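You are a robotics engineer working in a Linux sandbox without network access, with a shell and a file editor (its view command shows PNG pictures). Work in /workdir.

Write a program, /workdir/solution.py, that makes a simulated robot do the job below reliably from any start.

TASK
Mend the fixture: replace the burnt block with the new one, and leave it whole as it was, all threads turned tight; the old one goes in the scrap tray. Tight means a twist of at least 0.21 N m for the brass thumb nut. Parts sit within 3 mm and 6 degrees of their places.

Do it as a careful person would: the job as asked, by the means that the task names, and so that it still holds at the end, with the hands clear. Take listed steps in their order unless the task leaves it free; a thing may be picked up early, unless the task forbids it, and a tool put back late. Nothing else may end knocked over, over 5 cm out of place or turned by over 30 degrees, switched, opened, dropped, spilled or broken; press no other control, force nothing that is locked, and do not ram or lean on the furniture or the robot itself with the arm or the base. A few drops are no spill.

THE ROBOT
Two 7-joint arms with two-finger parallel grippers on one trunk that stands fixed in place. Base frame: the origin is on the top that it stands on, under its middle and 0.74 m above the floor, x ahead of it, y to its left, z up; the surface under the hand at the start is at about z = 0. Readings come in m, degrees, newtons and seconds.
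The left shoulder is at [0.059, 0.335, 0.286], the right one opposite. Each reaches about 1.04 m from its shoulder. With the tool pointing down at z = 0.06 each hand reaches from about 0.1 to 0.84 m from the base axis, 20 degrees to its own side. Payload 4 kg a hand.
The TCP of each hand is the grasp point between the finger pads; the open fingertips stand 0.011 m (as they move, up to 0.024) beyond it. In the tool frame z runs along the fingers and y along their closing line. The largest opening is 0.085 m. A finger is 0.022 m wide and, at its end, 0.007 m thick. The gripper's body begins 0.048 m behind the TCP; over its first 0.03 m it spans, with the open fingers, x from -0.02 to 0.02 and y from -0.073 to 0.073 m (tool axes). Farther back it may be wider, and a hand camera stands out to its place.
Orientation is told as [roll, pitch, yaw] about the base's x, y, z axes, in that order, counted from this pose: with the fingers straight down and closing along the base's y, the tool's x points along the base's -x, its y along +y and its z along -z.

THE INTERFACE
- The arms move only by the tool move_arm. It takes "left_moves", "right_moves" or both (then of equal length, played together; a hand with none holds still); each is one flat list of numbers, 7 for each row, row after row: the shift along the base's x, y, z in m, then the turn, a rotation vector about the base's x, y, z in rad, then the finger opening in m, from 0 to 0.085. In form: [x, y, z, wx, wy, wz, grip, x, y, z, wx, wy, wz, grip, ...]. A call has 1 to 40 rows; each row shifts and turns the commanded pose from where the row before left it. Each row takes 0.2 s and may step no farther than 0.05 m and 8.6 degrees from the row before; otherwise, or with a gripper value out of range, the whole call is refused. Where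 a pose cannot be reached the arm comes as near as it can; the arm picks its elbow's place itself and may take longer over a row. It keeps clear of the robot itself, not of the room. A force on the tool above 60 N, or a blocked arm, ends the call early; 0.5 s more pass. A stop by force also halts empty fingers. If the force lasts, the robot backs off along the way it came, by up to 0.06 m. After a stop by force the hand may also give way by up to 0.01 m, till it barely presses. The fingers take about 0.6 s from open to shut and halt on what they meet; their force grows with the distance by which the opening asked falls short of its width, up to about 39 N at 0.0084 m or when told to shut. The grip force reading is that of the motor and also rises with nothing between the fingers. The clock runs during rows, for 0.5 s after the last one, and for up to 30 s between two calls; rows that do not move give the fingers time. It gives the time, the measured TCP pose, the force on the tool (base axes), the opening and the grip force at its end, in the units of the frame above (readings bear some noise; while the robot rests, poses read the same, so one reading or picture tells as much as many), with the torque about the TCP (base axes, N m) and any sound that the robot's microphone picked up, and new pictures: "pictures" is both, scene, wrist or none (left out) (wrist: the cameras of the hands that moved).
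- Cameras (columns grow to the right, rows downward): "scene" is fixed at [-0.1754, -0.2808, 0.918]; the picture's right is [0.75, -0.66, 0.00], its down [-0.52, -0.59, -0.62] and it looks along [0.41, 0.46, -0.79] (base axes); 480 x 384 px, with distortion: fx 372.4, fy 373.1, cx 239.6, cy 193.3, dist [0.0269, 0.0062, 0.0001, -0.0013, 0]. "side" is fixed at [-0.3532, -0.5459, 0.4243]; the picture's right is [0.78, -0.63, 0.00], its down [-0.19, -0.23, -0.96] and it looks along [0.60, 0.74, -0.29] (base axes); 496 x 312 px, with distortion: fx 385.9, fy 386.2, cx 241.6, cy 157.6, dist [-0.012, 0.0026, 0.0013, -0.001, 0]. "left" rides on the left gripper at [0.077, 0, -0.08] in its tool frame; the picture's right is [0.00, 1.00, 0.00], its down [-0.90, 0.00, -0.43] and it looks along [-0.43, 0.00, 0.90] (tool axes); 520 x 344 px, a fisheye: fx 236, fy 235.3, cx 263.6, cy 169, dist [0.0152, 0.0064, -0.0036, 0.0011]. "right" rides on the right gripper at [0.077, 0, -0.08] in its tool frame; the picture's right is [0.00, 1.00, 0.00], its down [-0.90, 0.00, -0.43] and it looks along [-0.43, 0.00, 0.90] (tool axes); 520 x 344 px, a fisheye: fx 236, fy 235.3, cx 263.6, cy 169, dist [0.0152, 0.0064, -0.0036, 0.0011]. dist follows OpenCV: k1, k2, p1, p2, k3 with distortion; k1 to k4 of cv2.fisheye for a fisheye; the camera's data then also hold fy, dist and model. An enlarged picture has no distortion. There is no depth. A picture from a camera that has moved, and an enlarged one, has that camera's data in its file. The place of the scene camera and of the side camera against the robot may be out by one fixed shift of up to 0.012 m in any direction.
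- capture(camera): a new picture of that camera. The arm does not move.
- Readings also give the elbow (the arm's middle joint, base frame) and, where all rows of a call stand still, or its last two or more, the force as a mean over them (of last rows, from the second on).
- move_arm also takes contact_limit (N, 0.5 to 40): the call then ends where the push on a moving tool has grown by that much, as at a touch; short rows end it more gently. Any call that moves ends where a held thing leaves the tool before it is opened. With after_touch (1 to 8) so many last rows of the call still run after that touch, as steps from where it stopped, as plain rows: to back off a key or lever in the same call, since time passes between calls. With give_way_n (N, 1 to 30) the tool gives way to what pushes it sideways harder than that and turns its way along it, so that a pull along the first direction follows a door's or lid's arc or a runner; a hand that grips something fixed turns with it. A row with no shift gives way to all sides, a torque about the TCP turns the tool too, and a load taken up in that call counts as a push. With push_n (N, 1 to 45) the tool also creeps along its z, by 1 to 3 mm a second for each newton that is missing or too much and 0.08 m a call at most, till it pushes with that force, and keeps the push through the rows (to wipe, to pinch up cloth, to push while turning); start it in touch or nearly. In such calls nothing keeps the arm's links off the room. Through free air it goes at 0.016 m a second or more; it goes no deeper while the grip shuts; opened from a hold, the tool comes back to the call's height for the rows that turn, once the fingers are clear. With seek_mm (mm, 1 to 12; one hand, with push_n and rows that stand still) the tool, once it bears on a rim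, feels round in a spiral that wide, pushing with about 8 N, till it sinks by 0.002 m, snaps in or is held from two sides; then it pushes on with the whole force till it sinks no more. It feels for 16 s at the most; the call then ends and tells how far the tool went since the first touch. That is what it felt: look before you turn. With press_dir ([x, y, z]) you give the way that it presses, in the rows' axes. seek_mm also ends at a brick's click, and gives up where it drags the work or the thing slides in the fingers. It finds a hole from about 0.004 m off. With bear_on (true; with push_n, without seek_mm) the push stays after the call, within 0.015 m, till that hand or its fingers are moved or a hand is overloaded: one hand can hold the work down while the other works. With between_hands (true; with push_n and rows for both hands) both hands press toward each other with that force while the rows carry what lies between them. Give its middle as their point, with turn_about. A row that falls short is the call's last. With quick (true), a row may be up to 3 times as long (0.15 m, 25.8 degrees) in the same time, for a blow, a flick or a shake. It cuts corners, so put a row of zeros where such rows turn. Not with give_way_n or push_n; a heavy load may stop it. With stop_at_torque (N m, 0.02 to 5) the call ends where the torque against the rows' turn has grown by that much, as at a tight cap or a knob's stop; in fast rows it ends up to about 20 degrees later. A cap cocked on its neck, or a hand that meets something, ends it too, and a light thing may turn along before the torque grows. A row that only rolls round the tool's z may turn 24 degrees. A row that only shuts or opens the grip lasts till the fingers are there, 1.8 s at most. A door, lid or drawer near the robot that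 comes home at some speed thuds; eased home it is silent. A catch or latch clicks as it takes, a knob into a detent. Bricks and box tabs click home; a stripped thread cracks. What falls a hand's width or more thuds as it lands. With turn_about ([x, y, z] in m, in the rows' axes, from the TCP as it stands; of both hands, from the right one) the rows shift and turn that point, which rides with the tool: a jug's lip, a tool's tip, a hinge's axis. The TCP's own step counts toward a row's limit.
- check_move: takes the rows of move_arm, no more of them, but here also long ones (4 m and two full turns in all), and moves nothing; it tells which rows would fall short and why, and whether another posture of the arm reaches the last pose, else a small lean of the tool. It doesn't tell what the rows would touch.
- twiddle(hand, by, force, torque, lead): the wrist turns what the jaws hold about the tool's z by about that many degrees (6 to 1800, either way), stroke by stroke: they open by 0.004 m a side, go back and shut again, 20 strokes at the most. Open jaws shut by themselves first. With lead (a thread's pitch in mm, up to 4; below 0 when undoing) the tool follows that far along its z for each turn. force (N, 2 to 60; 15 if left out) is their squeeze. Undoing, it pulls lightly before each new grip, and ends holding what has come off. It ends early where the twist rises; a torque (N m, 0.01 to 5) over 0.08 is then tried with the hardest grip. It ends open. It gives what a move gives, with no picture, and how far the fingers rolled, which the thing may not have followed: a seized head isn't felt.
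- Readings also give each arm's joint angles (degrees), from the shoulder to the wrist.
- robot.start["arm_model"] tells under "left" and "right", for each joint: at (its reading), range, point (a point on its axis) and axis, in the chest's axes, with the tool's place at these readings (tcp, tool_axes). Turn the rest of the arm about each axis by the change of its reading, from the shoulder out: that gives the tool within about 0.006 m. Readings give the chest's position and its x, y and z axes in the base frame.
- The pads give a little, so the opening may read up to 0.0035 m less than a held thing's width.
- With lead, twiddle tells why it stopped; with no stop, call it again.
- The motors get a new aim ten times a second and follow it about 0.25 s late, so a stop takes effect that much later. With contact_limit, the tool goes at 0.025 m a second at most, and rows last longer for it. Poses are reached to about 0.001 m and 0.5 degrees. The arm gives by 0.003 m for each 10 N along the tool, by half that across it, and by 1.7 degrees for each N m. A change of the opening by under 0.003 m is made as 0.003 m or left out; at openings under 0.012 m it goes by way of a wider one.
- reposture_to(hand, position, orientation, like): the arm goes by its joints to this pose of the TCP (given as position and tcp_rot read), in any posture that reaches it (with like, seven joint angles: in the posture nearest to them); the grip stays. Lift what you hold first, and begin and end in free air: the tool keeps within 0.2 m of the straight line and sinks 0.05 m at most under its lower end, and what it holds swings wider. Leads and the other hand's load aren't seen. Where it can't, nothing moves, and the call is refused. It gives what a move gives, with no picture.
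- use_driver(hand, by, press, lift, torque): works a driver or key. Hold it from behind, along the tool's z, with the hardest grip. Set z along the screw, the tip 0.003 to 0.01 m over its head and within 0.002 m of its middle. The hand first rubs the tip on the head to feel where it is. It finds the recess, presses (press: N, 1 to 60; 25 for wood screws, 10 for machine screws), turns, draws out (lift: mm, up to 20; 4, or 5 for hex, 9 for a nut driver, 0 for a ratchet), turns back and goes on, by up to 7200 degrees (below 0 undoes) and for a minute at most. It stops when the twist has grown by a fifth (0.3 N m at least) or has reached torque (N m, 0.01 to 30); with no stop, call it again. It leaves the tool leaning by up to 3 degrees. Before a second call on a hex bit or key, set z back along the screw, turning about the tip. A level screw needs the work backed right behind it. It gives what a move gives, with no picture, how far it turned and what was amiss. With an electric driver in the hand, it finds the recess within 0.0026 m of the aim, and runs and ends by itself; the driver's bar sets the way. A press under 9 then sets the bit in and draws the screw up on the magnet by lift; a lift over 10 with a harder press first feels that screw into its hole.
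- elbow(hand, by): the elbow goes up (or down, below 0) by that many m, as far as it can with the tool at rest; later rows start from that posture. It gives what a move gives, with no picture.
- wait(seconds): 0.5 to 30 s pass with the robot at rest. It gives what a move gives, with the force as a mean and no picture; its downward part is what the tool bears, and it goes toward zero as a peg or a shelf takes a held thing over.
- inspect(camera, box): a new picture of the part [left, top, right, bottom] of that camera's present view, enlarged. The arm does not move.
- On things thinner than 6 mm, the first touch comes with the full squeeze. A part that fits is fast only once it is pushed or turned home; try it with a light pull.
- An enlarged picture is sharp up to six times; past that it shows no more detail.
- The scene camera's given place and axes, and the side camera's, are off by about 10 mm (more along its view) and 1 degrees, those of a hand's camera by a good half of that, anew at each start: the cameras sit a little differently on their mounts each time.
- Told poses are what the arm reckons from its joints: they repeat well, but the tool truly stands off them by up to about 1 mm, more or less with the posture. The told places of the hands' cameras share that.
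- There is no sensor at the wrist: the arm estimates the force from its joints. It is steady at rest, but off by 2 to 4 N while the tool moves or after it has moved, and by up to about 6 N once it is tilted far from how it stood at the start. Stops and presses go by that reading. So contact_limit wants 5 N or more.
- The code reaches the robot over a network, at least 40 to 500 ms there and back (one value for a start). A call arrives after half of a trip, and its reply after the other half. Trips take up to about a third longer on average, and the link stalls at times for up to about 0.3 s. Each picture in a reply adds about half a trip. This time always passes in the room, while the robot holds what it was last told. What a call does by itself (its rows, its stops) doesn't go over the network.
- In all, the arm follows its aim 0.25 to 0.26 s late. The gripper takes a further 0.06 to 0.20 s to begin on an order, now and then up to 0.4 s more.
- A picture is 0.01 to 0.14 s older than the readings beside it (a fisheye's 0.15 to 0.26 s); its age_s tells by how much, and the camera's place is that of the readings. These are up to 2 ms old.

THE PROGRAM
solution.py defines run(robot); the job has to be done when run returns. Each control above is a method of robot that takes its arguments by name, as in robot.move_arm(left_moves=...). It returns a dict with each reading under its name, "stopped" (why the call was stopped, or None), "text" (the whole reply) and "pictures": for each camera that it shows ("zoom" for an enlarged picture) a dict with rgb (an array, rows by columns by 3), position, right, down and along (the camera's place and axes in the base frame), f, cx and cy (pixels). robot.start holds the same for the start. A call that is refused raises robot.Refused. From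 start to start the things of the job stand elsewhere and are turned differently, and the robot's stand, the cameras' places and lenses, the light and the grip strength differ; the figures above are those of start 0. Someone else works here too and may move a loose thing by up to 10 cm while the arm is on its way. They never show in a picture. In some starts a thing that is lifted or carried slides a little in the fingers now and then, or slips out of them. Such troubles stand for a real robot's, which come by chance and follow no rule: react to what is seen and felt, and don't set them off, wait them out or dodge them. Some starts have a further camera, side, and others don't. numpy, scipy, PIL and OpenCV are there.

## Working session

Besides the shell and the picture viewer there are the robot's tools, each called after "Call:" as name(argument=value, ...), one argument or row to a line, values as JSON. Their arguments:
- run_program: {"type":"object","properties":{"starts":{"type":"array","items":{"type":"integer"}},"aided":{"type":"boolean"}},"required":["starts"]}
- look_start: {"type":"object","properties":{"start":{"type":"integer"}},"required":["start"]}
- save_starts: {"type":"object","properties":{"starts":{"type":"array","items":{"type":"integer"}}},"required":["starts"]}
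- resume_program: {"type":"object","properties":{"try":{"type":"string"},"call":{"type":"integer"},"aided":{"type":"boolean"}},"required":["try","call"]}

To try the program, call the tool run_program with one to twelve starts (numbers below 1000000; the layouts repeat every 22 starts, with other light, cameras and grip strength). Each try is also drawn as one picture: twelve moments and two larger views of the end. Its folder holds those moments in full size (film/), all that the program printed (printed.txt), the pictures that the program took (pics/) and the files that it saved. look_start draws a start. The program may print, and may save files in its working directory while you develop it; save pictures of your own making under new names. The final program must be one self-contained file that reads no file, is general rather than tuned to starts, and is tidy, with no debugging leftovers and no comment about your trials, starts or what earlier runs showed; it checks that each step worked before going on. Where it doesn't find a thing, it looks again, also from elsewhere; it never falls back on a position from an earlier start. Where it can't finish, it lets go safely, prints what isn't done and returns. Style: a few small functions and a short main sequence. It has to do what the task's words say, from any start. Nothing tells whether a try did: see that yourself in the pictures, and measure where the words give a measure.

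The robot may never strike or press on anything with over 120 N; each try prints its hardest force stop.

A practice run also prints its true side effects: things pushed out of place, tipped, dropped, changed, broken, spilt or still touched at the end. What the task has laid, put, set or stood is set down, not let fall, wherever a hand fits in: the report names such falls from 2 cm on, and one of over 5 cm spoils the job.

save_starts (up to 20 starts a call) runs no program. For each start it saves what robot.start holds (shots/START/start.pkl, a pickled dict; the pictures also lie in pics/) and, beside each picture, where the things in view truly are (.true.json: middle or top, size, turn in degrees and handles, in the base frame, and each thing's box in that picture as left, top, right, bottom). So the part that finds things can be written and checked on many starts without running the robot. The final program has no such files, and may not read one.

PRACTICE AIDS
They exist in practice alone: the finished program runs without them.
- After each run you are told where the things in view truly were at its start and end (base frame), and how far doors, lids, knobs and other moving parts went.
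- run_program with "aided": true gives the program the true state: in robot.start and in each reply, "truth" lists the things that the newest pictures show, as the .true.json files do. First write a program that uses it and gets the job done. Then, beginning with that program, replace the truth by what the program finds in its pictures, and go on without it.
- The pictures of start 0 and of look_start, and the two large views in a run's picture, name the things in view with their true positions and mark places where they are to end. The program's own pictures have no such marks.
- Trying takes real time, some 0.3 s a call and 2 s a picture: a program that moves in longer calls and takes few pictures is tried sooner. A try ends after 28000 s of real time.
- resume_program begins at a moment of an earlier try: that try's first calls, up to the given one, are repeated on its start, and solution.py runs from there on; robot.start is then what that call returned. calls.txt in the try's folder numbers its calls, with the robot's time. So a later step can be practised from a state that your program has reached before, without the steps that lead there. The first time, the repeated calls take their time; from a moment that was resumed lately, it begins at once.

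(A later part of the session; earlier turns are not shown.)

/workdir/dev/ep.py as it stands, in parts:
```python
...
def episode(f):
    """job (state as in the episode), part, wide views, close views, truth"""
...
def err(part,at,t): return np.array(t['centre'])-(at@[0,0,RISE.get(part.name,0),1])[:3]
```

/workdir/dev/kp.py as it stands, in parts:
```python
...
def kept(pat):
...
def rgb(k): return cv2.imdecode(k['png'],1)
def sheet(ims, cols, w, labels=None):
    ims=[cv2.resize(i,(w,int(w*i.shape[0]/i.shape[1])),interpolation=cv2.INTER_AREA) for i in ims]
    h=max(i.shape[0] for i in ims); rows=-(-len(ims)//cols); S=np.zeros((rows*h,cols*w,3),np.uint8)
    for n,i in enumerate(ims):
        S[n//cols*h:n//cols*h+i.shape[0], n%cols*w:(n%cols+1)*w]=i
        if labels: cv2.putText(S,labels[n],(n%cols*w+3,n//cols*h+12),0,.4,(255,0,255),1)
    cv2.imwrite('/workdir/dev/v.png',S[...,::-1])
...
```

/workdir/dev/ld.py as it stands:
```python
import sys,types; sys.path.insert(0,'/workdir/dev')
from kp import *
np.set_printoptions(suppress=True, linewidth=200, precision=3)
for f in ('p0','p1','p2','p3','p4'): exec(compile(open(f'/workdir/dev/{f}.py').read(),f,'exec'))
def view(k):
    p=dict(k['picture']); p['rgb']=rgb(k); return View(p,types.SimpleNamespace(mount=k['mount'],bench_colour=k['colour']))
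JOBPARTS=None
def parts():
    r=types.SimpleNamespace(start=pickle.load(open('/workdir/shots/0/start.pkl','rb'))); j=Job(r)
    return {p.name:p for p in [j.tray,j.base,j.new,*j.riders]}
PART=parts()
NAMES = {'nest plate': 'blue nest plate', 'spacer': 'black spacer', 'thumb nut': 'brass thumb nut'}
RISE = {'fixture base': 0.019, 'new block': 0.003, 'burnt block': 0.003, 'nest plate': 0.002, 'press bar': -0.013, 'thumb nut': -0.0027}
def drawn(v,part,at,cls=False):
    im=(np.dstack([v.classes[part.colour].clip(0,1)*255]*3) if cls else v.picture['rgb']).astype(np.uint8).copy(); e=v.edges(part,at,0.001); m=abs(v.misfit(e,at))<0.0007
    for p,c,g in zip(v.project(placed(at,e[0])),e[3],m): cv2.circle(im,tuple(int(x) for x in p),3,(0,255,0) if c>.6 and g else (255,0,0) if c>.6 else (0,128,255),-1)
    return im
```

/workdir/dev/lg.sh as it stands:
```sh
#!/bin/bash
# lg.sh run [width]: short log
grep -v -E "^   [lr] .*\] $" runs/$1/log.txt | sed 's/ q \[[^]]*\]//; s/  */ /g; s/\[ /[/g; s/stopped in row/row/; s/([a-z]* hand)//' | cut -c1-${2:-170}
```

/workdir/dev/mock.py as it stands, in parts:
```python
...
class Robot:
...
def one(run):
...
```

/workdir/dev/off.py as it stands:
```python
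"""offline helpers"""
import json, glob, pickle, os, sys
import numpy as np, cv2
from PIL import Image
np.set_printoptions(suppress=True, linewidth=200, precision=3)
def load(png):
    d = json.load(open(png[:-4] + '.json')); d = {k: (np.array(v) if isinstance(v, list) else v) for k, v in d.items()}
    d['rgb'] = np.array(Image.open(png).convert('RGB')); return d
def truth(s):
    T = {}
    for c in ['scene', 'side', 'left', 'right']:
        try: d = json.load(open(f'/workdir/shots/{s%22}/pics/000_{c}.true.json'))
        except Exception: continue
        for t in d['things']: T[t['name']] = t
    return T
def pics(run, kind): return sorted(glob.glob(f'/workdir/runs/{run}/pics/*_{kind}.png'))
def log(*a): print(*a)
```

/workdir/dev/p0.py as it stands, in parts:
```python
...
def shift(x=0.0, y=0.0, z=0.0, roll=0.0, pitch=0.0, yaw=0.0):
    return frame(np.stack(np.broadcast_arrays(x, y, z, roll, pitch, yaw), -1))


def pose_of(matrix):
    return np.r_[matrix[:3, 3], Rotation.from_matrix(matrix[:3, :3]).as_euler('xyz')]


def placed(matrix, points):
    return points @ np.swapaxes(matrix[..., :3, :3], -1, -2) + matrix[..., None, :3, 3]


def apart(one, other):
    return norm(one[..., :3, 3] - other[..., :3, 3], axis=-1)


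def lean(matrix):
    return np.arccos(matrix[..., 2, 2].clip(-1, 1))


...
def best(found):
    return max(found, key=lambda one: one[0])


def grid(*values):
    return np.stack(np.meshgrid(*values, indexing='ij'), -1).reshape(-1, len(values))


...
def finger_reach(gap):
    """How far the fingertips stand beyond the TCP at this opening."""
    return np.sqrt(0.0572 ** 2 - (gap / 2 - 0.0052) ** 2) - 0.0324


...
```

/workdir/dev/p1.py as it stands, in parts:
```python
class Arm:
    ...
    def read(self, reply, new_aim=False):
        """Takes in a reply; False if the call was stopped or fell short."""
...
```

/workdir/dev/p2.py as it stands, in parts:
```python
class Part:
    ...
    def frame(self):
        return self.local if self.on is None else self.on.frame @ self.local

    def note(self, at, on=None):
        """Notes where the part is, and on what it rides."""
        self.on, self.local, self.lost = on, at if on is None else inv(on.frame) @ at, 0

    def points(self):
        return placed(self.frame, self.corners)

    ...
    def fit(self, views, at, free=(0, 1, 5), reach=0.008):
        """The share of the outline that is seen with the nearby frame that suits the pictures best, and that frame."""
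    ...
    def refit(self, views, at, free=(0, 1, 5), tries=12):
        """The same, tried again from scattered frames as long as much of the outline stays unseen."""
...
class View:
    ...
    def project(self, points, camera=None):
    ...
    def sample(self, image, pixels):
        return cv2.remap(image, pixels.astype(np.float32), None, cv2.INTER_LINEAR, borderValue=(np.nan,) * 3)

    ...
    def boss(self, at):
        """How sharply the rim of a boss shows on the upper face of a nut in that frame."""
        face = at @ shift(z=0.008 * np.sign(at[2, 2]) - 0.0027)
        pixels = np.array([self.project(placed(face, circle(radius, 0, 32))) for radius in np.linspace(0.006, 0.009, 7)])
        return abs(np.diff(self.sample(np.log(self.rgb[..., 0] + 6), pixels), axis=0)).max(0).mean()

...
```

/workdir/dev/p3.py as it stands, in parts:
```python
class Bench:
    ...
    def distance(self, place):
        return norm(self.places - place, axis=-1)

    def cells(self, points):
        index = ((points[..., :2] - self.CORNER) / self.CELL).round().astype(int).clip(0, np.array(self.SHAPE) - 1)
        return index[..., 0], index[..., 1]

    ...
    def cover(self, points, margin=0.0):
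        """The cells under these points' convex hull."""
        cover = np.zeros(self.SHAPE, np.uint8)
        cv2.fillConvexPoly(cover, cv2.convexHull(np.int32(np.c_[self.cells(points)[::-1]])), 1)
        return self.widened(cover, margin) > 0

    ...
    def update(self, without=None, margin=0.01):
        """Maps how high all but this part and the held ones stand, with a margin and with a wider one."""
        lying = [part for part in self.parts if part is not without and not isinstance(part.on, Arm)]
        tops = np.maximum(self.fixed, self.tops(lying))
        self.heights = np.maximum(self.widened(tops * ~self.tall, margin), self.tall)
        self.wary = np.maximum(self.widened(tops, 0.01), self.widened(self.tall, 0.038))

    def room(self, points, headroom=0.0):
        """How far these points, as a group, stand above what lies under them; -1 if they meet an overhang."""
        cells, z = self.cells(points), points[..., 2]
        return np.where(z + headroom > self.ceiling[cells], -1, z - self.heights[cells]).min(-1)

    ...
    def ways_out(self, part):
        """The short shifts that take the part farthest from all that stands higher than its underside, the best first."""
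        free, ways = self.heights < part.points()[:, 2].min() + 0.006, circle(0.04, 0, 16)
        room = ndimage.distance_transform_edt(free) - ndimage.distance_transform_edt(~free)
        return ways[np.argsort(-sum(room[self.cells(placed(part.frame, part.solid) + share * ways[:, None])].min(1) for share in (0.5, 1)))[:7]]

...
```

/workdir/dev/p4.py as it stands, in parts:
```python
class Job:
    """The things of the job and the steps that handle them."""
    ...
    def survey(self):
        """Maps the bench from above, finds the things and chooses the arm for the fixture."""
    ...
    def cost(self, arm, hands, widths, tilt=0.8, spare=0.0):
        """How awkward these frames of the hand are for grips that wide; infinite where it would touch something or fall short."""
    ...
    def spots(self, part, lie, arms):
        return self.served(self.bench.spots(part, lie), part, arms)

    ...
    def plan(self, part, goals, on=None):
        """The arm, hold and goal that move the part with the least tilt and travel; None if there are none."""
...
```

```bash
cd /workdir; cat dev/kp.py; cat > dev/fail.py <<'E'
"""Sets up the state at the last find of a run and asks the planner."""
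import sys; sys.argv, ARGS = sys.argv[:1], sys.argv[1:]
exec(open('/workdir/dev/mock.py').read().split("def one(run)")[0])
import kp
def setup(run, which=-1):
    start=int(run.split('start')[1]); r=Robot(run,start); job=Job(r); r.job=job; job.survey()
    k=[k for k in kp.kept(run) if k['tag']=='find'][which]
    for a in job.arms: a.calibrated=True
    for p,(name,F,me,onbase) in zip(job.bench.parts,k['parts']):
        assert p.name==name
        if p is not job.base and not onbase: p.note(F)
        elif p is job.base: p.note(F)
        if me: part=p
    job.arm=job.main
    return job,part,k
def options(job,part):
    out=[]
    for lie in part.lies:
        for arms in ([job.main],[]):
            out.append(job.plan(part,job.spots(part,lie,arms)) is not None)
    return ''.join('01'[o] for o in out)
def picture(job,part,name):
    b=job.bench; b.update(part,0.0025); im=np.dstack([np.clip(b.heights/0.15,0,1)*255,b.bare*120,(b.heights>0)*90]).astype(np.uint8)
    im[b.cover(part.points())]=255,255,0; im[(b.ceiling<1)&(b.heights==0)]//=2
    i,j=b.cells(part.frame[:3,3]); i0=max(i-70,0); j0=max(j-70,0)
    return cv2.resize(np.pad(im,((0,80),(0,80),(0,0)))[i0:i0+140,j0:j0+140][::-1,::-1],None,fx=2,fy=2,interpolation=0)
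if __name__=='__main__':
    ims=[]
    for run in ARGS:
        job,part,k=setup(run); print(run,part.name,pose_of(part.frame).round(3),options(job,part)); ims.append(picture(job,part,run))
    ims+=[0*ims[0]]*(-len(ims)%4); Image.fromarray(np.vstack([np.hstack(ims[i:i+4]) for i in range(0,len(ims),4)])).save('/workdir/dev/v.png')
E
python3 dev/fail.py 032_start{130,131,132,137,138,142,144,150}
```

```text
import pickle, sys, glob, numpy as np, cv2
def kept(pat):
    for f in sorted(glob.glob(f'/workdir/runs/{pat}/kept.pkl')):
        with open(f,'rb') as h:
            i=0
            while True:
                try: k=pickle.load(h)
                except EOFError: break
                k['run']=f.split('/')[-2]; k['i']=i; i+=1
                yield k
def rgb(k): return cv2.imdecode(k['png'],1)
def sheet(ims, cols, w, labels=None):
    ims=[cv2.resize(i,(w,int(w*i.shape[0]/i.shape[1])),interpolation=cv2.INTER_AREA) for i in ims]
    h=max(i.shape[0] for i in ims); rows=-(-len(ims)//cols); S=np.zeros((rows*h,cols*w,3),np.uint8)
    for n,i in enumerate(ims):
        S[n//cols*h:n//cols*h+i.shape[0], n%cols*w:(n%cols+1)*w]=i
        if labels: cv2.putText(S,labels[n],(n%cols*w+3,n//cols*h+12),0,.4,(255,0,255),1)
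    cv2.imwrite('/workdir/dev/v.png',S[...,::-1])
if __name__=='__main__':
    pat,tag,name,cols,w,n=sys.argv[1:7]
    ks=[k for k in kept(pat) if k['tag'] in tag.split(',') and any(x in k['name'] for x in name.split(','))]
    ks=ks[::max(1,len(ks)//int(n))][:int(n)]
    sheet([rgb(k) for k in ks],int(cols),int(w),[f"{k['run'][9:]} {k['i']} {k['tag']}" for k in ks])
032_start130 thumb nut [ 0.32   0.121  0.015 -0.141 -1.353  2.027] 00000000
032_start131 thumb nut [ 0.321  0.067  0.054 -3.086  0.041  1.334] 00000000
032_start132 thumb nut [0.307 0.232 0.016 2.725 0.044 1.156] 00000000
032_start137 thumb nut [ 0.367  0.068  0.011  0.     0.    -0.031] 00000000
032_start138 spacer [ 0.103 -0.029  0.015  0.     0.    -0.224] 0000
032_start142 thumb nut [ 0.257  0.001  0.005  3.142  0.    -0.86 ] 00000000
032_start144 thumb nut [ 0.289  0.067  0.016  0.011  0.006 -0.341] 00000000
032_start150 thumb nut [ 0.254  0.854  0.013 -0.89   1.571  0.   ] 00000000
```

View /workdir/dev/v.png

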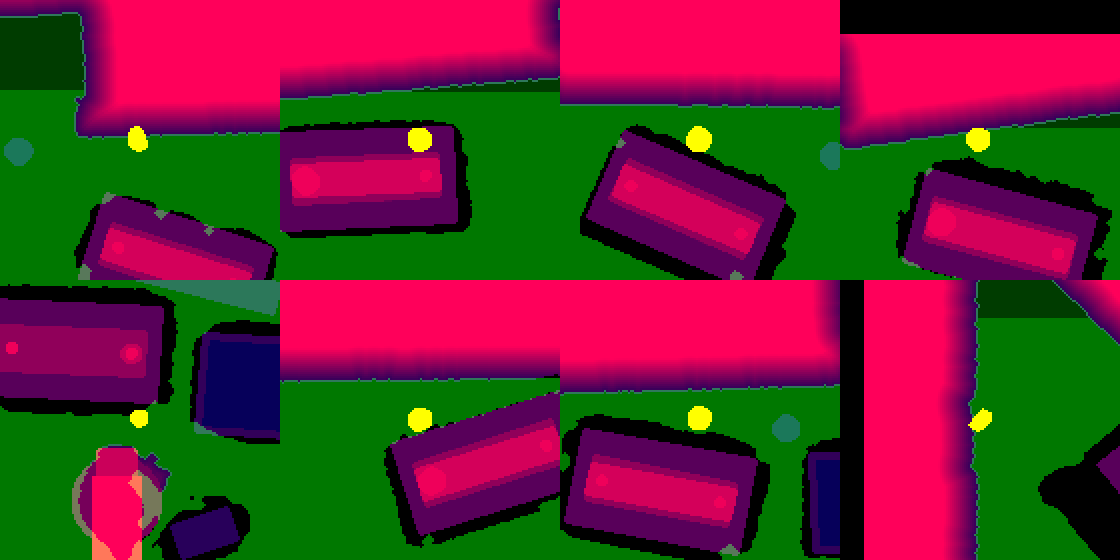

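```bash
cd /workdir; python3 - <<'E'
from PIL import Image
import numpy as np
ims=[]
for s in (130,131,132,137,138,142,144,150):
    im=Image.open(f'runs/032_start{s}/film.png').convert('RGB'); w,h=im.size
    ims.append(np.array(im.crop((w//2,600,w,h)).resize((400,250))))
Image.fromarray(np.vstack([np.hstack(ims[:4]),np.hstack(ims[4:])])).save('dev/v2.png')
E
```

```text
(no output)
```

View /workdir/dev/v2.png

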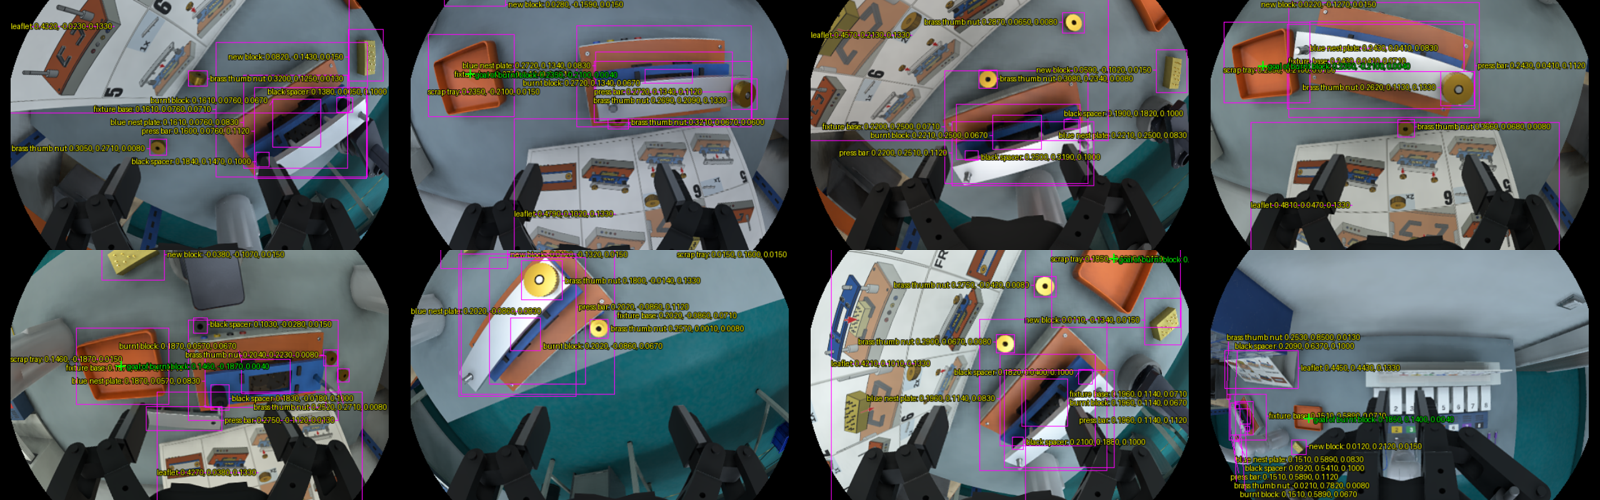

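```bash
cd /workdir; cat > /tmp/t1.py <<'E'
import sys; sys.argv=sys.argv[:1]
exec(open('/workdir/dev/fail.py').read().split("if __name__")[0])
def candrag(job,part):
    self=job; self.bench.update(part, 0.0025)
    along, pitch, yaw = grid([0, 0.6, -0.6, 0.9, -0.9], [0, 0.26, -0.26, 0.52, -0.52], np.arange(0, 6.28, 0.13)).T
    points = placed(part.frame, along[:, None] * [(np.ptp(part.corners[:, 0]) - part.width) / 2, 0, 0])
    hands = shift(*points.T, pitch=pitch, yaw=yaw) @ shift(z=finger_reach(0))
    for way in self.bench.ways_out(part):
        costs = [self.cost(arm, hands, 0) + self.cost(arm, shift(*way) @ hands, 0) for arm in self.arms] + lean(hands) + 2 * abs(along)
        if costs.min() < np.inf: return 'D'
    return '-'
def one(s):
    job,part,k=setup(f'032_start{s}'); b=job.bench; F,C=b.fixed.copy(),b.ceiling.copy(); out=[s]
    if s in (132,144): part.note(shift(*part.frame[:2,3])@part.lies[0])
    for slope,front in ((3,.38),(1.5,.38),(3,.43),(1.5,.43),(1.5,.48)):
        b.fixed=np.where((F>0.02)&(b.places[...,0]>0.1),(F-0.02)/3*slope+(0.02 if slope==3 else 0.005),F); b.ceiling=np.where((C==0.28)&(b.places[...,0]<front),9,C)
        out.append(f'{slope}/{front}:'+options(job,part)+candrag(job,part))
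    return out
with Pool(2) as p:
    for o in p.imap(one,(130,131,132,137,138,142,144,150)): print(*o,flush=True)
E
time python3 /tmp/t1.py; python3 - <<'E'
import pickle,glob,sys
sys.path.insert(0,'/workdir/dev')
from kp import *
D={}
for d in sorted(glob.glob('/workdir/runs/03[12]*')+glob.glob('/workdir/runs/02[5-9]*')):
    s=int(d.split('start')[1])%22
    if s in D and 'leaflet' in D[s]: continue
    try:
        for n,k in enumerate(kept(d.split('/')[-1])):
            if k['truth']: D.setdefault(s,{}).update({a:b[0] for a,b in k['truth'].items()})
            if n>3: break
    except Exception as e: pass
for s in sorted(D):
    t=D[s].get('leaflet'); print(s,t and (t['centre'],t['size'],t['yaw']))
E
```

```text
130 3/0.38:00000000- 1.5/0.38:00111100D 3/0.43:00000000- 1.5/0.43:00111100D 1.5/0.48:00111100D
131 3/0.38:00000000- 1.5/0.38:00000000- 3/0.43:00000011- 1.5/0.43:00000011- 1.5/0.48:00000011-
132 3/0.38:00000000- 1.5/0.38:11000000D 3/0.43:00000000- 1.5/0.43:11000000D 1.5/0.48:11000000D
137 3/0.38:00000000- 1.5/0.38:11000000D 3/0.43:00000000- 1.5/0.43:11000000D 1.5/0.48:11000000D
138 3/0.38:0000- 1.5/0.38:0000- 3/0.43:0000- 1.5/0.43:0000- 1.5/0.48:0000-
142 3/0.38:00000000- 1.5/0.38:00000011D 3/0.43:00000000- 1.5/0.43:00000011D 1.5/0.48:00000011D
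144 3/0.38:00000000- 1.5/0.38:11000000D 3/0.43:00000000- 1.5/0.43:11000000D 1.5/0.48:11000000D
150 3/0.38:00000000- 1.5/0.38:00000000D 3/0.43:00000000- 1.5/0.43:00000000D 1.5/0.48:00000000D
0 ([0.457, 0.213, 0.133], [0.42, 0.193, 0.265], -91.0)
1 ([0.457, 0.015, 0.133], [0.42, 0.193, 0.265], -72.0)
2 ([0.483, 0.404, 0.133], [0.42, 0.193, 0.265], -92.0)
3 ([0.439, 0.521, 0.133], [0.42, 0.193, 0.265], -76.0)
4 ([0.475, 0.488, 0.133], [0.42, 0.193, 0.265], -99.0)
5 ([0.481, 0.047, 0.133], [0.42, 0.193, 0.265], -82.0)
6 ([0.427, 0.038, 0.133], [0.42, 0.193, 0.265], -82.0)
7 ([0.492, 0.05, 0.133], [0.42, 0.193, 0.265], -91.0)
8 ([0.462, 0.037, 0.133], [0.42, 0.193, 0.265], -94.0)
9 ([0.444, 0.077, 0.133], [0.42, 0.193, 0.265], -79.0)
10 ([-0.227, -0.221, 0.133], [0.42, 0.193, 0.265], 88.0)
11 ([-0.219, -0.126, 0.133], [0.42, 0.193, 0.265], 76.0)
12 ([0.421, 0.101, 0.133], [0.42, 0.193, 0.265], -88.0)
13 ([0.477, 0.026, 0.133], [0.42, 0.193, 0.265], -91.0)
14 ([0.473, -0.068, 0.133], [0.42, 0.193, 0.265], -88.0)
15 ([0.452, 0.077, 0.133], [0.42, 0.193, 0.265], -94.0)
16 ([0.497, 0.03, 0.133], [0.42, 0.193, 0.265], -93.0)
17 ([0.474, -0.028, 0.133], [0.42, 0.193, 0.265], -103.0)
18 ([0.434, 0.448, 0.133], [0.42, 0.193, 0.265], -92.0)
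19 ([0.401, 0.195, 0.133], [0.42, 0.193, 0.265], -86.0)
20 ([0.432, -0.023, 0.133], [0.42, 0.193, 0.265], -89.0)
21 ([0.479, 0.102, 0.133], [0.42, 0.193, 0.265], -85.0)
real	2m14.175s
user	4m17.805s
sys	0m4.811s
```

```bash
cd /workdir; cat > /tmp/t2.py <<'E'
import sys; sys.path.insert(0,'/workdir/dev')
exec(open('/workdir/dev/ld.py').read())
for run in ('032_start137','032_start144'):
    ks=[k for k in kept(run) if k['tag']=='find' and not k['zoom']][:9]; t=ks[-1]['truth']['leaflet'][0]; V=[view(k) for k in ks]
    L=shift(*t['centre'][:2],yaw=np.radians(t['yaw']))
    best_=[]
    for off in np.arange(-0.11,-0.075,0.003):
      for ang in np.arange(48,76,1.5):
        u,s=grid(np.linspace(-.18,.18,120),np.linspace(.01,.16,60)).T
        P=placed(L,np.c_[u,off+s*np.cos(np.radians(ang)),s*np.sin(np.radians(ang))])
        A=np.array([v.sample(v.rgb.mean(2),v.project(P)[None])[0] for v in V]); A[A<25]=np.nan
        c=[]
        for i in range(len(V)):
            for j in range(i):
                m=np.isfinite(A[i]+A[j])
                if m.sum()>1500 and apart(V[i].camera,V[j].camera)>0.05: c.append(np.corrcoef(A[i][m],A[j][m])[0,1])
        best_.append((round(np.mean(c),3),round(off,3),ang))
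    print(run,sorted(best_)[::-1][:4])
E
python3 /tmp/t2.py
```

```text
032_start137 [(np.float64(0.74), np.float64(-0.095), np.float64(61.5)), (np.float64(0.74), np.float64(-0.098), np.float64(60.0)), (np.float64(0.735), np.float64(-0.092), np.float64(63.0)), (np.float64(0.731), np.float64(-0.101), np.float64(58.5))]
032_start144 [(np.float64(0.771), np.float64(-0.098), np.float64(60.0)), (np.float64(0.77), np.float64(-0.098), np.float64(61.5)), (np.float64(0.769), np.float64(-0.101), np.float64(58.5)), (np.float64(0.766), np.float64(-0.101), np.float64(60.0))]
```

```bash
cd /workdir; sed -i 's/for slope,front in .*/for slope,front in ((1.8,.38),(1.65,.38)):/; s/(0.02 if slope==3 else 0.005)/0.02*slope\/3/' /tmp/t1.py; time python3 /tmp/t1.py; dev/lg.sh 032_start139 | grep -E "FORCED|search|FOUND|TROUBLE" | tail -60 | head -24 | cut -c1-110
```

```text
130 1.8/0.38:00000000- 1.65/0.38:00000000-
131 1.8/0.38:00000000- 1.65/0.38:00000000-
132 1.8/0.38:11000000D 1.65/0.38:11000000D
137 1.8/0.38:00000000- 1.65/0.38:00000000-
138 1.8/0.38:0000- 1.65/0.38:0000-
142 1.8/0.38:00000000- 1.65/0.38:00000000-
144 1.8/0.38:11000000D 1.65/0.38:11000000D
150 1.8/0.38:00000000- 1.65/0.38:00000000-
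search thumb nut [292 -275 13] lean 90 e [137.7 89. -5. ] tilt 180 0.18
search thumb nut [295 -265 8] lean 180 e [135. 79. 0.] tilt 180 0.11
search thumb nut [-250 -900 150] lean 0 e [680. 714. -142.] tilt 180 0.0
FOUND thumb nut [287 -275 13] lean 90 e [142.7 89. -5. ] tilt 180
TROUBLE the fingers missed the thumb nut | thumb nut [288 -275 13] lean 90 e [142. 88.9 -5.2] tilt 180
search thumb nut [228 -383 12] lean 0 e [202.5 196.5 -4. ] tilt 180 0.31
search thumb nut [227 -377 17] lean 90 e [202.6 191.3 -9. ] tilt 180 0.51
search thumb nut [228 -383 17] lean 90 e [202.4 196.7 -9. ] tilt 180 0.51
search thumb nut [195 -385 12] lean 180 e [235. 199. -4.] tilt 180 0.28
search thumb nut [-250 -900 150] lean 0 e [680. 714. -142.] tilt 180 0.0
search thumb nut [210 -380 12] lean 0 e [220. 194. -4.] tilt 180 0.35
search thumb nut [212 -377 17] lean 90 e [217.6 191.3 -9. ] tilt 180 0.58
search thumb nut [210 -383 17] lean 90 e [219.9 196.7 -9. ] tilt 180 0.59
search thumb nut [210 -383 12] lean 180 e [220. 196.5 -4. ] tilt 180 0.3
search thumb nut [-250 -900 150] lean 0 e [680. 714. -142.] tilt 180 0.0
TROUBLE the thumb nut is not to be seen | thumb nut [288 -275 8] lean 0 e [142.1 88.9 0. ] tilt 180
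search thumb nut [185 -378 12] lean 0 e [245. 191.5 -4. ] tilt 180 0.36
search thumb nut [187 -377 17] lean 90 e [242.6 191.3 -9. ] tilt 180 0.51
search thumb nut [181 -377 17] lean 90 e [249.4 190.9 -9. ] tilt 180 0.54
search thumb nut [185 -383 12] lean 180 e [245. 196.5 -4. ] tilt 180 0.32
search thumb nut [270 -30 150] lean 0 e [-16. 151. -17.] tilt 0 0.01
search thumb nut [198 -380 12] lean 0 e [232.5 194. -4. ] tilt 180 0.37
search thumb nut [197 -380 17] lean 90 e [232.6 193.8 -9. ] tilt 180 0.6
search thumb nut [198 -383 17] lean 90 e [232.4 196.7 -9. ] tilt 180 0.61
real	1m18.237s
user	2m30.945s
sys	0m2.030s
```

```bash
cd /workdir; cat dev/mkeps.py dev/ep.py; for s in 132 138 147 150; do dev/lg.sh 032_start$s | grep -B14 -m1 -E "FOUND thumb nut .* lean 15" | cut -c1-140 | grep -v search; done
```

```text
"""mkeps.py PATTERN: one file per find episode (three wide views + close ones) with the lost part's truth."""
exec(open('/workdir/dev/ld.py').read())
import collections
seen=collections.Counter(); n=0
def flush(e):
    global n
    if not e or len(e['wide'])<3: return
    k=(e['zoom'] or e['wide'])[-1]; name=k['name']
    if name in ('fixture base','scrap tray'): return
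    ts=k['truth'].get(NAMES.get(name,name),[])
    others=[f[:3,3] for nm,f,me,on in k['parts'] if nm==name and not me]
    ts=[t for t in ts if all(norm(np.array(t['centre'])-o)>0.012 for o in others)]
    if len(ts)!=1: return
    t=ts[0]; key=(k['run'],name,tuple(np.round(t['centre'],2)))
    seen[key]+=1
    if seen[key]>2: return
    for w in e['wide'][1:]: w['fixed']=None
    for w in e['wide']+e['zoom']: w['truth']=None
    e['t']=t; e['first']=seen[key]==1
    pickle.dump(e,open(f"/tmp/eps/{k['run'][:3]}_{k['run'][9:]}_{e['wide'][0]['i']:03d}_{name.split()[0 if 'block' in name else -1]}.pkl",'wb')); n+=1
cur=None
for k in kept(sys.argv[1]):
    if k['tag']=='find' and k.get('fixed') is not None and k.get('truth'):
        key=(k['run'],k['name'])
        if cur and cur['key']==key and k['i']==cur['last']+1 and len(cur['wide'])<3: cur['wide'].append(k); cur['last']=k['i']
        else: flush(cur); cur=dict(key=key,wide=[k],zoom=[],last=k['i'])
    elif k['tag']=='find' and k['zoom'] and cur and cur['key']==(k['run'],k['name']) and k['i']==cur['last']+1:
        cur['zoom'].append(k); cur['last']=k['i']
flush(cur); print(n)
exec(open('/workdir/dev/ld.py').read())
START=pickle.load(open('/workdir/shots/0/start.pkl','rb'))
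def episode(f):
    """job (state as in the episode), part, wide views, close views, truth"""
    e=pickle.load(open(f,'rb')); k=e['wide'][0]; job=Job(types.SimpleNamespace(start=START))
    job.bench.parts=[job.tray,job.base,*job.riders,job.new]; job.bench.fixed=k['fixed'].astype(float)
    assert [p.name for p in job.bench.parts]==[p[0] for p in k['parts']], f
    for p,(name,at,me,on) in zip(job.bench.parts,k['parts']):
        p.note(at,job.base if on else None)
        if me: part=p
    part.on,part.lost=None,2; part.local=k['at']
    return job,part,[view(w) for w in e['wide']],[view(w) for w in e['zoom']],e['t'],e
def err(part,at,t): return np.array(t['centre'])-(at@[0,0,RISE.get(part.name,0),1])[:3]
refit find 3 thumb nut [285 47 8] lean 0 e [0.9 1.1 0. ] tilt 0 by [0.1 -0.6 0. ] seen 0.62
refit find 3 thumb nut [284 45 13] lean 90 e [2.5 2.9 -5. ] tilt 0 by [-3.4 -4.3 0. ] seen 0.27
refit find 3 thumb nut [287 49 13] lean 90 e [-1.1 -0.9 -5. ] tilt 0 by [3.8 3.5 0. ] seen 0.28
refit find 3 thumb nut [283 47 8] lean 180 e [3. 0.8 0. ] tilt 0 by [-2. 2.2 0. ] seen 0.36
fit find 3 thumb nut [189 180 140] lean 0 e [62. 138.6 -7. ] tilt 0 by [0. 0. 0.] seen 0.0
refit find 3 6 thumb nut [286 47 12] lean 15 e [0.2 1. -4.4] tilt 0 by [0.1 0.1 4.3] seen 0.8
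refit find 3 6 thumb nut [286 48 20] lean 151 e [0.3 -0.2 -11.9] tilt 0 by [3.3 3.9 4.5] seen 0.86
refit find 3 6 thumb nut [284 46 16] lean 36 e [2.1 2. -7.9] tilt 0 by [-3.8 -3.7 5. ] seen 0.79
refit find 3 6 thumb nut [284 47 18] lean 165 e [1.6 0.9 -9.8] tilt 0 by [2. -0.2 9.9] seen 0.81
refit find 3 6 thumb nut [189 180 140] lean 0 e [62. 138.6 -7. ] tilt 0 by [0. 0. 0.] seen 0.0
FOUND thumb nut [286 48 20] lean 151 e [0.3 -0.2 -11.9] tilt 0
refit find 3 thumb nut [311 -531 8] lean 0 e [0.4 -0.2 0. ] tilt 0 by [0.6 -0.8 0. ] seen 0.7
refit find 3 thumb nut [315 -529 13] lean 90 e [-4.1 -2.1 -5. ] tilt 0 by [2.6 2.6 0. ] seen 0.33
refit find 3 thumb nut [312 -536 13] lean 90 e [-0.9 4.7 -5. ] tilt 0 by [1.3 -3.1 0. ] seen 0.46
refit find 3 thumb nut [310 -529 8] lean 180 e [1. -1.6 0. ] tilt 0 by [-0. 0.6 0. ] seen 0.38
fit find 3 thumb nut [183 -18 140] lean 0 e [8.1 149.1 -7. ] tilt 0 by [0. 0. 0.] seen 0.0
refit find 3 6 thumb nut [311 -531 11] lean 6 e [0. -0.1 -3.3] tilt 0 by [0.1 -0.3 3.3] seen 0.82
refit find 3 6 thumb nut [312 -531 14] lean 30 e [-1. -0.2 -6. ] tilt 0 by [-1.9 -1.3 3.3] seen 0.9
refit find 3 6 thumb nut [311 -533 18] lean 135 e [-0.1 2. -9.8] tilt 0 by [-0.6 1.9 2.8] seen 0.79
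refit find 3 6 thumb nut [311 -531 16] lean 176 e [0.5 0.1 -7.9] tilt 0 by [0.7 -1.6 7.9] seen 0.78
refit find 3 6 thumb nut [183 -18 140] lean 0 e [8.1 149.1 -7. ] tilt 0 by [0. 0. 0.] seen 0.0
FOUND thumb nut [312 -531 14] lean 150 e [-1. -0.2 -6. ] tilt 0
refit find 3 thumb nut [291 27 8] lean 0 e [-0.2 -0.1 0. ] tilt 0 by [1.2 -0.4 0. ] seen 0.63
refit find 3 thumb nut [289 32 13] lean 90 e [1.7 -5.3 -5. ] tilt 0 by [0.2 2.3 0. ] seen 0.41
refit find 3 thumb nut [291 22 13] lean 90 e [0.5 4.8 -5. ] tilt 0 by [0.9 -2.6 0. ] seen 0.4
refit find 3 thumb nut [290 26 8] lean 180 e [1.1 0.9 0. ] tilt 0 by [-2.6 -1.4 0. ] seen 0.39
fit find 3 thumb nut [224 88 140] lean 0 e [-98.8 112.4 -7. ] tilt 0 by [0. 0. 0.] seen 0.0
refit find 3 6 thumb nut [291 27 12] lean 1 e [-0.3 -0.3 -3.7] tilt 0 by [0.1 0.2 3.7] seen 0.9
refit find 3 6 thumb nut [291 28 19] lean 152 e [0.3 -1.5 -11.3] tilt 0 by [1.1 -2.4 3.9] seen 0.9
refit find 3 6 thumb nut [291 26 20] lean 156 e [-0.1 0.7 -11.7] tilt 0 by [0.5 2.5 4.2] seen 0.88
refit find 3 6 thumb nut [291 27 17] lean 179 e [-0.3 -0.3 -9. ] tilt 0 by [1.4 1.2 9. ] seen 0.88
refit find 3 6 thumb nut [224 88 140] lean 0 e [-98.8 112.4 -7. ] tilt 0 by [0. 0. 0.] seen 0.0
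FOUND thumb nut [291 28 19] lean 152 e [0.3 -1.5 -11.3] tilt 0
refit find 3 thumb nut [315 620 8] lean 0 e [0.3 -1.2 0. ] tilt 0 by [-0.3 0.2 0. ] seen 0.65
refit find 3 thumb nut [314 618 13] lean 90 e [1.4 1.4 -5. ] tilt 0 by [-1.9 -5. 0. ] seen 0.3
refit find 3 thumb nut [311 617 13] lean 90 e [4.4 1.8 -5. ] tilt 0 by [-2.3 -1.1 0. ] seen 0.39
refit find 3 thumb nut [314 618 8] lean 180 e [1.1 0.5 0. ] tilt 0 by [-1.1 -1.5 0. ] seen 0.38
fit find 3 thumb nut [208 638 140] lean 0 e [106.8 -18.6 -132. ] tilt 0 by [0. 0. 0.] seen 0.0
refit find 3 6 thumb nut [315 620 12] lean 10 e [0.1 -1.1 -3.8] tilt 0 by [-0.1 0.2 3.7] seen 0.84
refit find 3 6 thumb nut [315 622 14] lean 26 e [0.1 -2.7 -6.1] tilt 0 by [1.4 5.7 3.5] seen 0.89
refit find 3 6 thumb nut [313 620 19] lean 155 e [1.6 -1.3 -10.7] tilt 0 by [1.8 1.8 3.3] seen 0.9
refit find 3 6 thumb nut [314 621 16] lean 176 e [0.6 -1.7 -7.8] tilt 0 by [0.7 2.2 7.8] seen 0.75
refit find 3 6 thumb nut [208 638 140] lean 0 e [106.8 -18.6 -132. ] tilt 0 by [0. 0. 0.] seen 0.0
FOUND thumb nut [313 620 19] lean 155 e [1.6 -1.3 -10.7] tilt 0
```

```bash
cd /workdir; mkdir -p /tmp/eps; ls /tmp/eps | wc -l; python3 dev/mkeps.py '032*'; python3 dev/mkeps.py '031*'; ls /tmp/eps | sed 's/_.*_/_/' | sort | uniq -c | tr '\n' ' '; cat > /tmp/t3.py <<'E'
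exec(open('/workdir/dev/ep.py').read())
ims=[];lab=[]
for f in sorted(glob.glob('/tmp/eps/032_1[345][0278]_*nut.pkl')):
    job,part,wide,close,t,e=episode(f)
    if t['tilt']>5 or t['centre'][2]>0.01 or len(close)<3 or not e['first']: continue
    at=shift(*t['centre'][:2])@part.lies[0]; s,at=part.fit(close,at)
    if s<0.72 and len(ims)<24:
        for v in close: ims+=[drawn(v,part,at),drawn(v,part,at,True)]; lab+=[f[13:20]+f' {s:.2f}']*2
sheet(ims,6,230,lab)
E
python3 /tmp/t3.py
```

```text
267
95
98
      3 020_nut.pkl       5 024_bar.pkl       2 024_burnt.pkl       7 024_new.pkl       4 024_nut.pkl       2 024_plate.pkl      10 024_spacer.pkl       4 025_bar.pkl       1 025_burnt.pkl       2 025_new.pkl       1 025_nut.pkl       2 025_plate.pkl       4 025_spacer.pkl      14 026_bar.pkl       4 026_burnt.pkl       6 026_new.pkl      20 026_nut.pkl       5 026_plate.pkl      15 026_spacer.pkl       1 028_bar.pkl       2 028_new.pkl       2 028_nut.pkl       2 028_plate.pkl       3 028_spacer.pkl       8 029_bar.pkl       4 029_burnt.pkl       2 029_new.pkl      12 029_nut.pkl      13 029_plate.pkl       9 029_spacer.pkl      15 031_burnt.pkl      15 031_new.pkl      19 031_nut.pkl      35 031_plate.pkl      14 031_spacer.pkl      75 032_nut.pkl      20 032_spacer.pkl 
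```

View /workdir/dev/v.png

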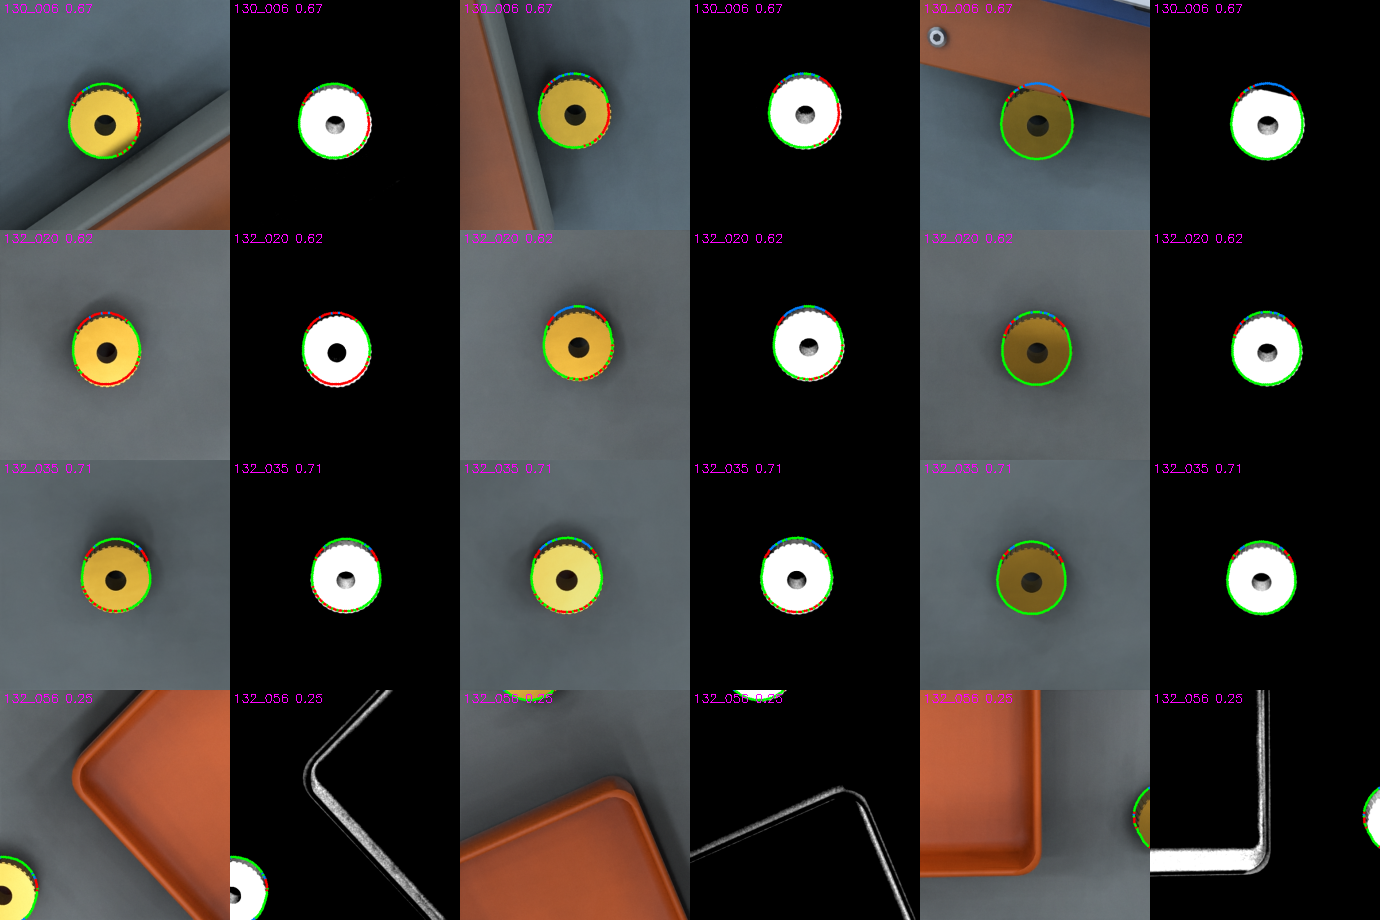

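```bash
cd /workdir; cat > /tmp/t4.py <<'E'
exec(open('/workdir/dev/ep.py').read())
from multiprocessing import Pool
def one(f):
    try: job,part,wide,close,t,e=episode(f)
    except Exception as x: return None
    if len(close)<3: return None
    c=np.array(t['centre']); px=close[0].project(c[None])[0]
    if not (100<px[0]<420 and 100<px[1]<420): return None
    self=job; job.arm=job.arms[0]; job.arm.calibrated=True; views=close; at=shift(*c)
    guesses = self.guesses(part, views, self.bench.distance(at[:2, 3]) < 0.03 + norm(part.corners[0]))
    found = [part.refit(views, start, tries=6) for score, start in guesses if score > 0 or start is guesses[0][1]]
    found.append(part.fit(views, self.base.frame @ part.seat, (0, 1, 2, 5)))
    seen, at = best([(found[0][0] + 0.05, found[0][1]), *found]); lean_=[]
    if seen < 0.75: lean_=[part.refit(views, start, range(6), 30 // len(found)) for _, start in found]
    job.bench.update(part,0.0025)
    info=lambda s,at: dict(seen=s,at=at,err=err(part,at,t),room=float(job.bench.room(placed(at,part.corners))),boss=np.mean([v.boss(at) for v in views]))
    return dict(f=f,name=part.name,t=t,level=[info(*x) for x in found],lean=[info(*x) for x in lean_])
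fs=sorted(glob.glob('/tmp/eps/*nut.pkl')+glob.glob('/tmp/eps/*spacer.pkl'))
with Pool(2) as p: R=[r for r in p.imap(one,fs) if r]
pickle.dump(R,open('/tmp/t4.pkl','wb')); print(len(fs),len(R))
E
time python3 /tmp/t4.py
```

```text
211 166
real	7m45.347s
user	14m53.005s
sys	0m18.469s
```

```bash
cd /workdir; cat > /tmp/t5.py <<'E'
import pickle,numpy as np
np.set_printoptions(suppress=True,precision=1,linewidth=200)
R=pickle.load(open('/tmp/t4.pkl','rb'))
def choose(r,k,thr=0.75,pen=0.12,free=0.001):
    L=r['level']; b=max([dict(L[0],seen=L[0]['seen']+0.05)]+L,key=lambda x:x['seen'])
    if b['seen']<thr and r['lean']:
        sc=lambda x:x['seen']-pen-k*max(x['room']-free,0); l=max(r['lean'],key=sc)
        if sc(l)>b['seen']: return dict(l,leaning=1)
    return b
def good(r,x):
    tilt=np.degrees(np.arccos(np.clip(x['at'][2,2],-1,1))); T=r['t']['tilt']
    if r['name']=='thumb nut' and abs(x['at'][2,2])>0.8 and (x['at'][2,2]<0)!=(x['boss']>0.08): tilt=180-tilt
    if r['name']=='spacer': tilt,T=min(tilt,180-tilt),min(T,180-T)
    return np.linalg.norm(x['err'][:2])<0.004 and abs(tilt-T)<15 and abs(x['err'][2])<0.0062,tilt
for k,free in ((0,0),(30,0),(50,0),(100,0),(50,0.001),(100,0.001),(1000,0.002)):
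    print(k,free,sum(good(r,choose(r,k,free=free))[0] for r in R),len(R))
print('nolean',sum(good(r,choose(r,0,thr=0))[0] for r in R))
for r in R:
    x=choose(r,50,free=0); g,t=good(r,x)
    if not g or x.get('leaning'): print('ok ' if g else 'BAD',r['f'][9:-4],np.array(r['t']['centre'])*1000,r['t']['tilt'],'got',round(t),x['err']*1000,round(x['seen'],2),round(x['room']*1000,1),x.get('leaning',''),'level',[round(l['seen'],2) for l in r['level']])
E
python3 /tmp/t5.py
```

```text
0 0 153 166
30 0 162 166
50 0 165 166
100 0 166 166
50 0.001 163 166
100 0.001 166 166
1000 0.002 166 166
nolean 164
ok  026_35_146_spacer [252. -19.   9.] 90 got 90 [ 1.1 -0.9 -3.2] 0.53 2.1 1 level [np.float32(0.13), np.float32(0.17), np.float32(0.11), np.float32(0.0)]
ok  029_80_013_nut [309.   3.  60.] 180 got 177 [ 0.8 -0.8 -2.3] 0.82 -30.1 1 level [np.float32(0.56), np.float32(0.38), np.float32(0.3), np.float32(0.64), np.float32(0.0), np.float32(0.0)]
ok  031_120_136_nut [154.  30.  13.] 90 got 92 [-0.4 -0.6  0.1] 0.87 -1.4 1 level [np.float32(0.32), np.float32(0.35), np.float32(0.69), np.float32(0.28), np.float32(0.05), np.float32(0.26)]
ok  032_130_156_nut [320. 125.  13.] 79 got 80 [ 0.7  1.4 -0.7] 0.77 -48.8 1 level [np.float32(0.26), np.float32(0.52), np.float32(0.42), np.float32(0.21), np.float32(0.0)]
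ok  032_130_162_nut [320. 125.  13.] 79 got 78 [ 0.3  1.6 -1.8] 0.84 -48.4 1 level [np.float32(0.33), np.float32(0.59), np.float32(0.45), np.float32(0.23), np.float32(0.0)]
ok  032_132_082_nut [273.  12.  13.] 90 got 91 [ 0.3  0.1 -2.1] 0.86 1.0 1 level [np.float32(0.3), np.float32(0.41), np.float32(0.51), np.float32(0.22), np.float32(0.0)]
ok  032_138_012_nut [ 273. -216.   13.] 90 got 93 [-0.3 -0.5 -1.4] 0.85 -0.0 1 level [np.float32(0.29), np.float32(0.65), np.float32(0.54), np.float32(0.22), np.float32(0.0)]
ok  032_138_053_nut [190. 253.  13.] 90 got 90 [-0.4  0.2 -2.6] 0.88 1.6 1 level [np.float32(0.25), np.float32(0.68), np.float32(0.64), np.float32(0.2), np.float32(0.0)]
ok  032_139_016_nut [ 301. -161.   13.] 90 got 93 [ 1.4 -0.1 -3.5] 0.89 2.0 1 level [np.float32(0.28), np.float32(0.63), np.float32(0.63), np.float32(0.2), np.float32(0.0)]
ok  032_147_022_nut [ 315. -386.   11.] 42 got 42 [ 0.1 -0.2 -1.3] 0.99 1.1 1 level [np.float32(0.65), np.float32(0.37), np.float32(0.37), np.float32(0.41), np.float32(0.0)]
BAD 032_147_061_nut [225.  -1.   8.] 0 got 153 [-0.9  0.4 -7. ] 0.94 4.6 1 level [np.float32(0.49), np.float32(0.36), np.float32(0.25), np.float32(0.34), np.float32(0.04), np.float32(0.0)]
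```

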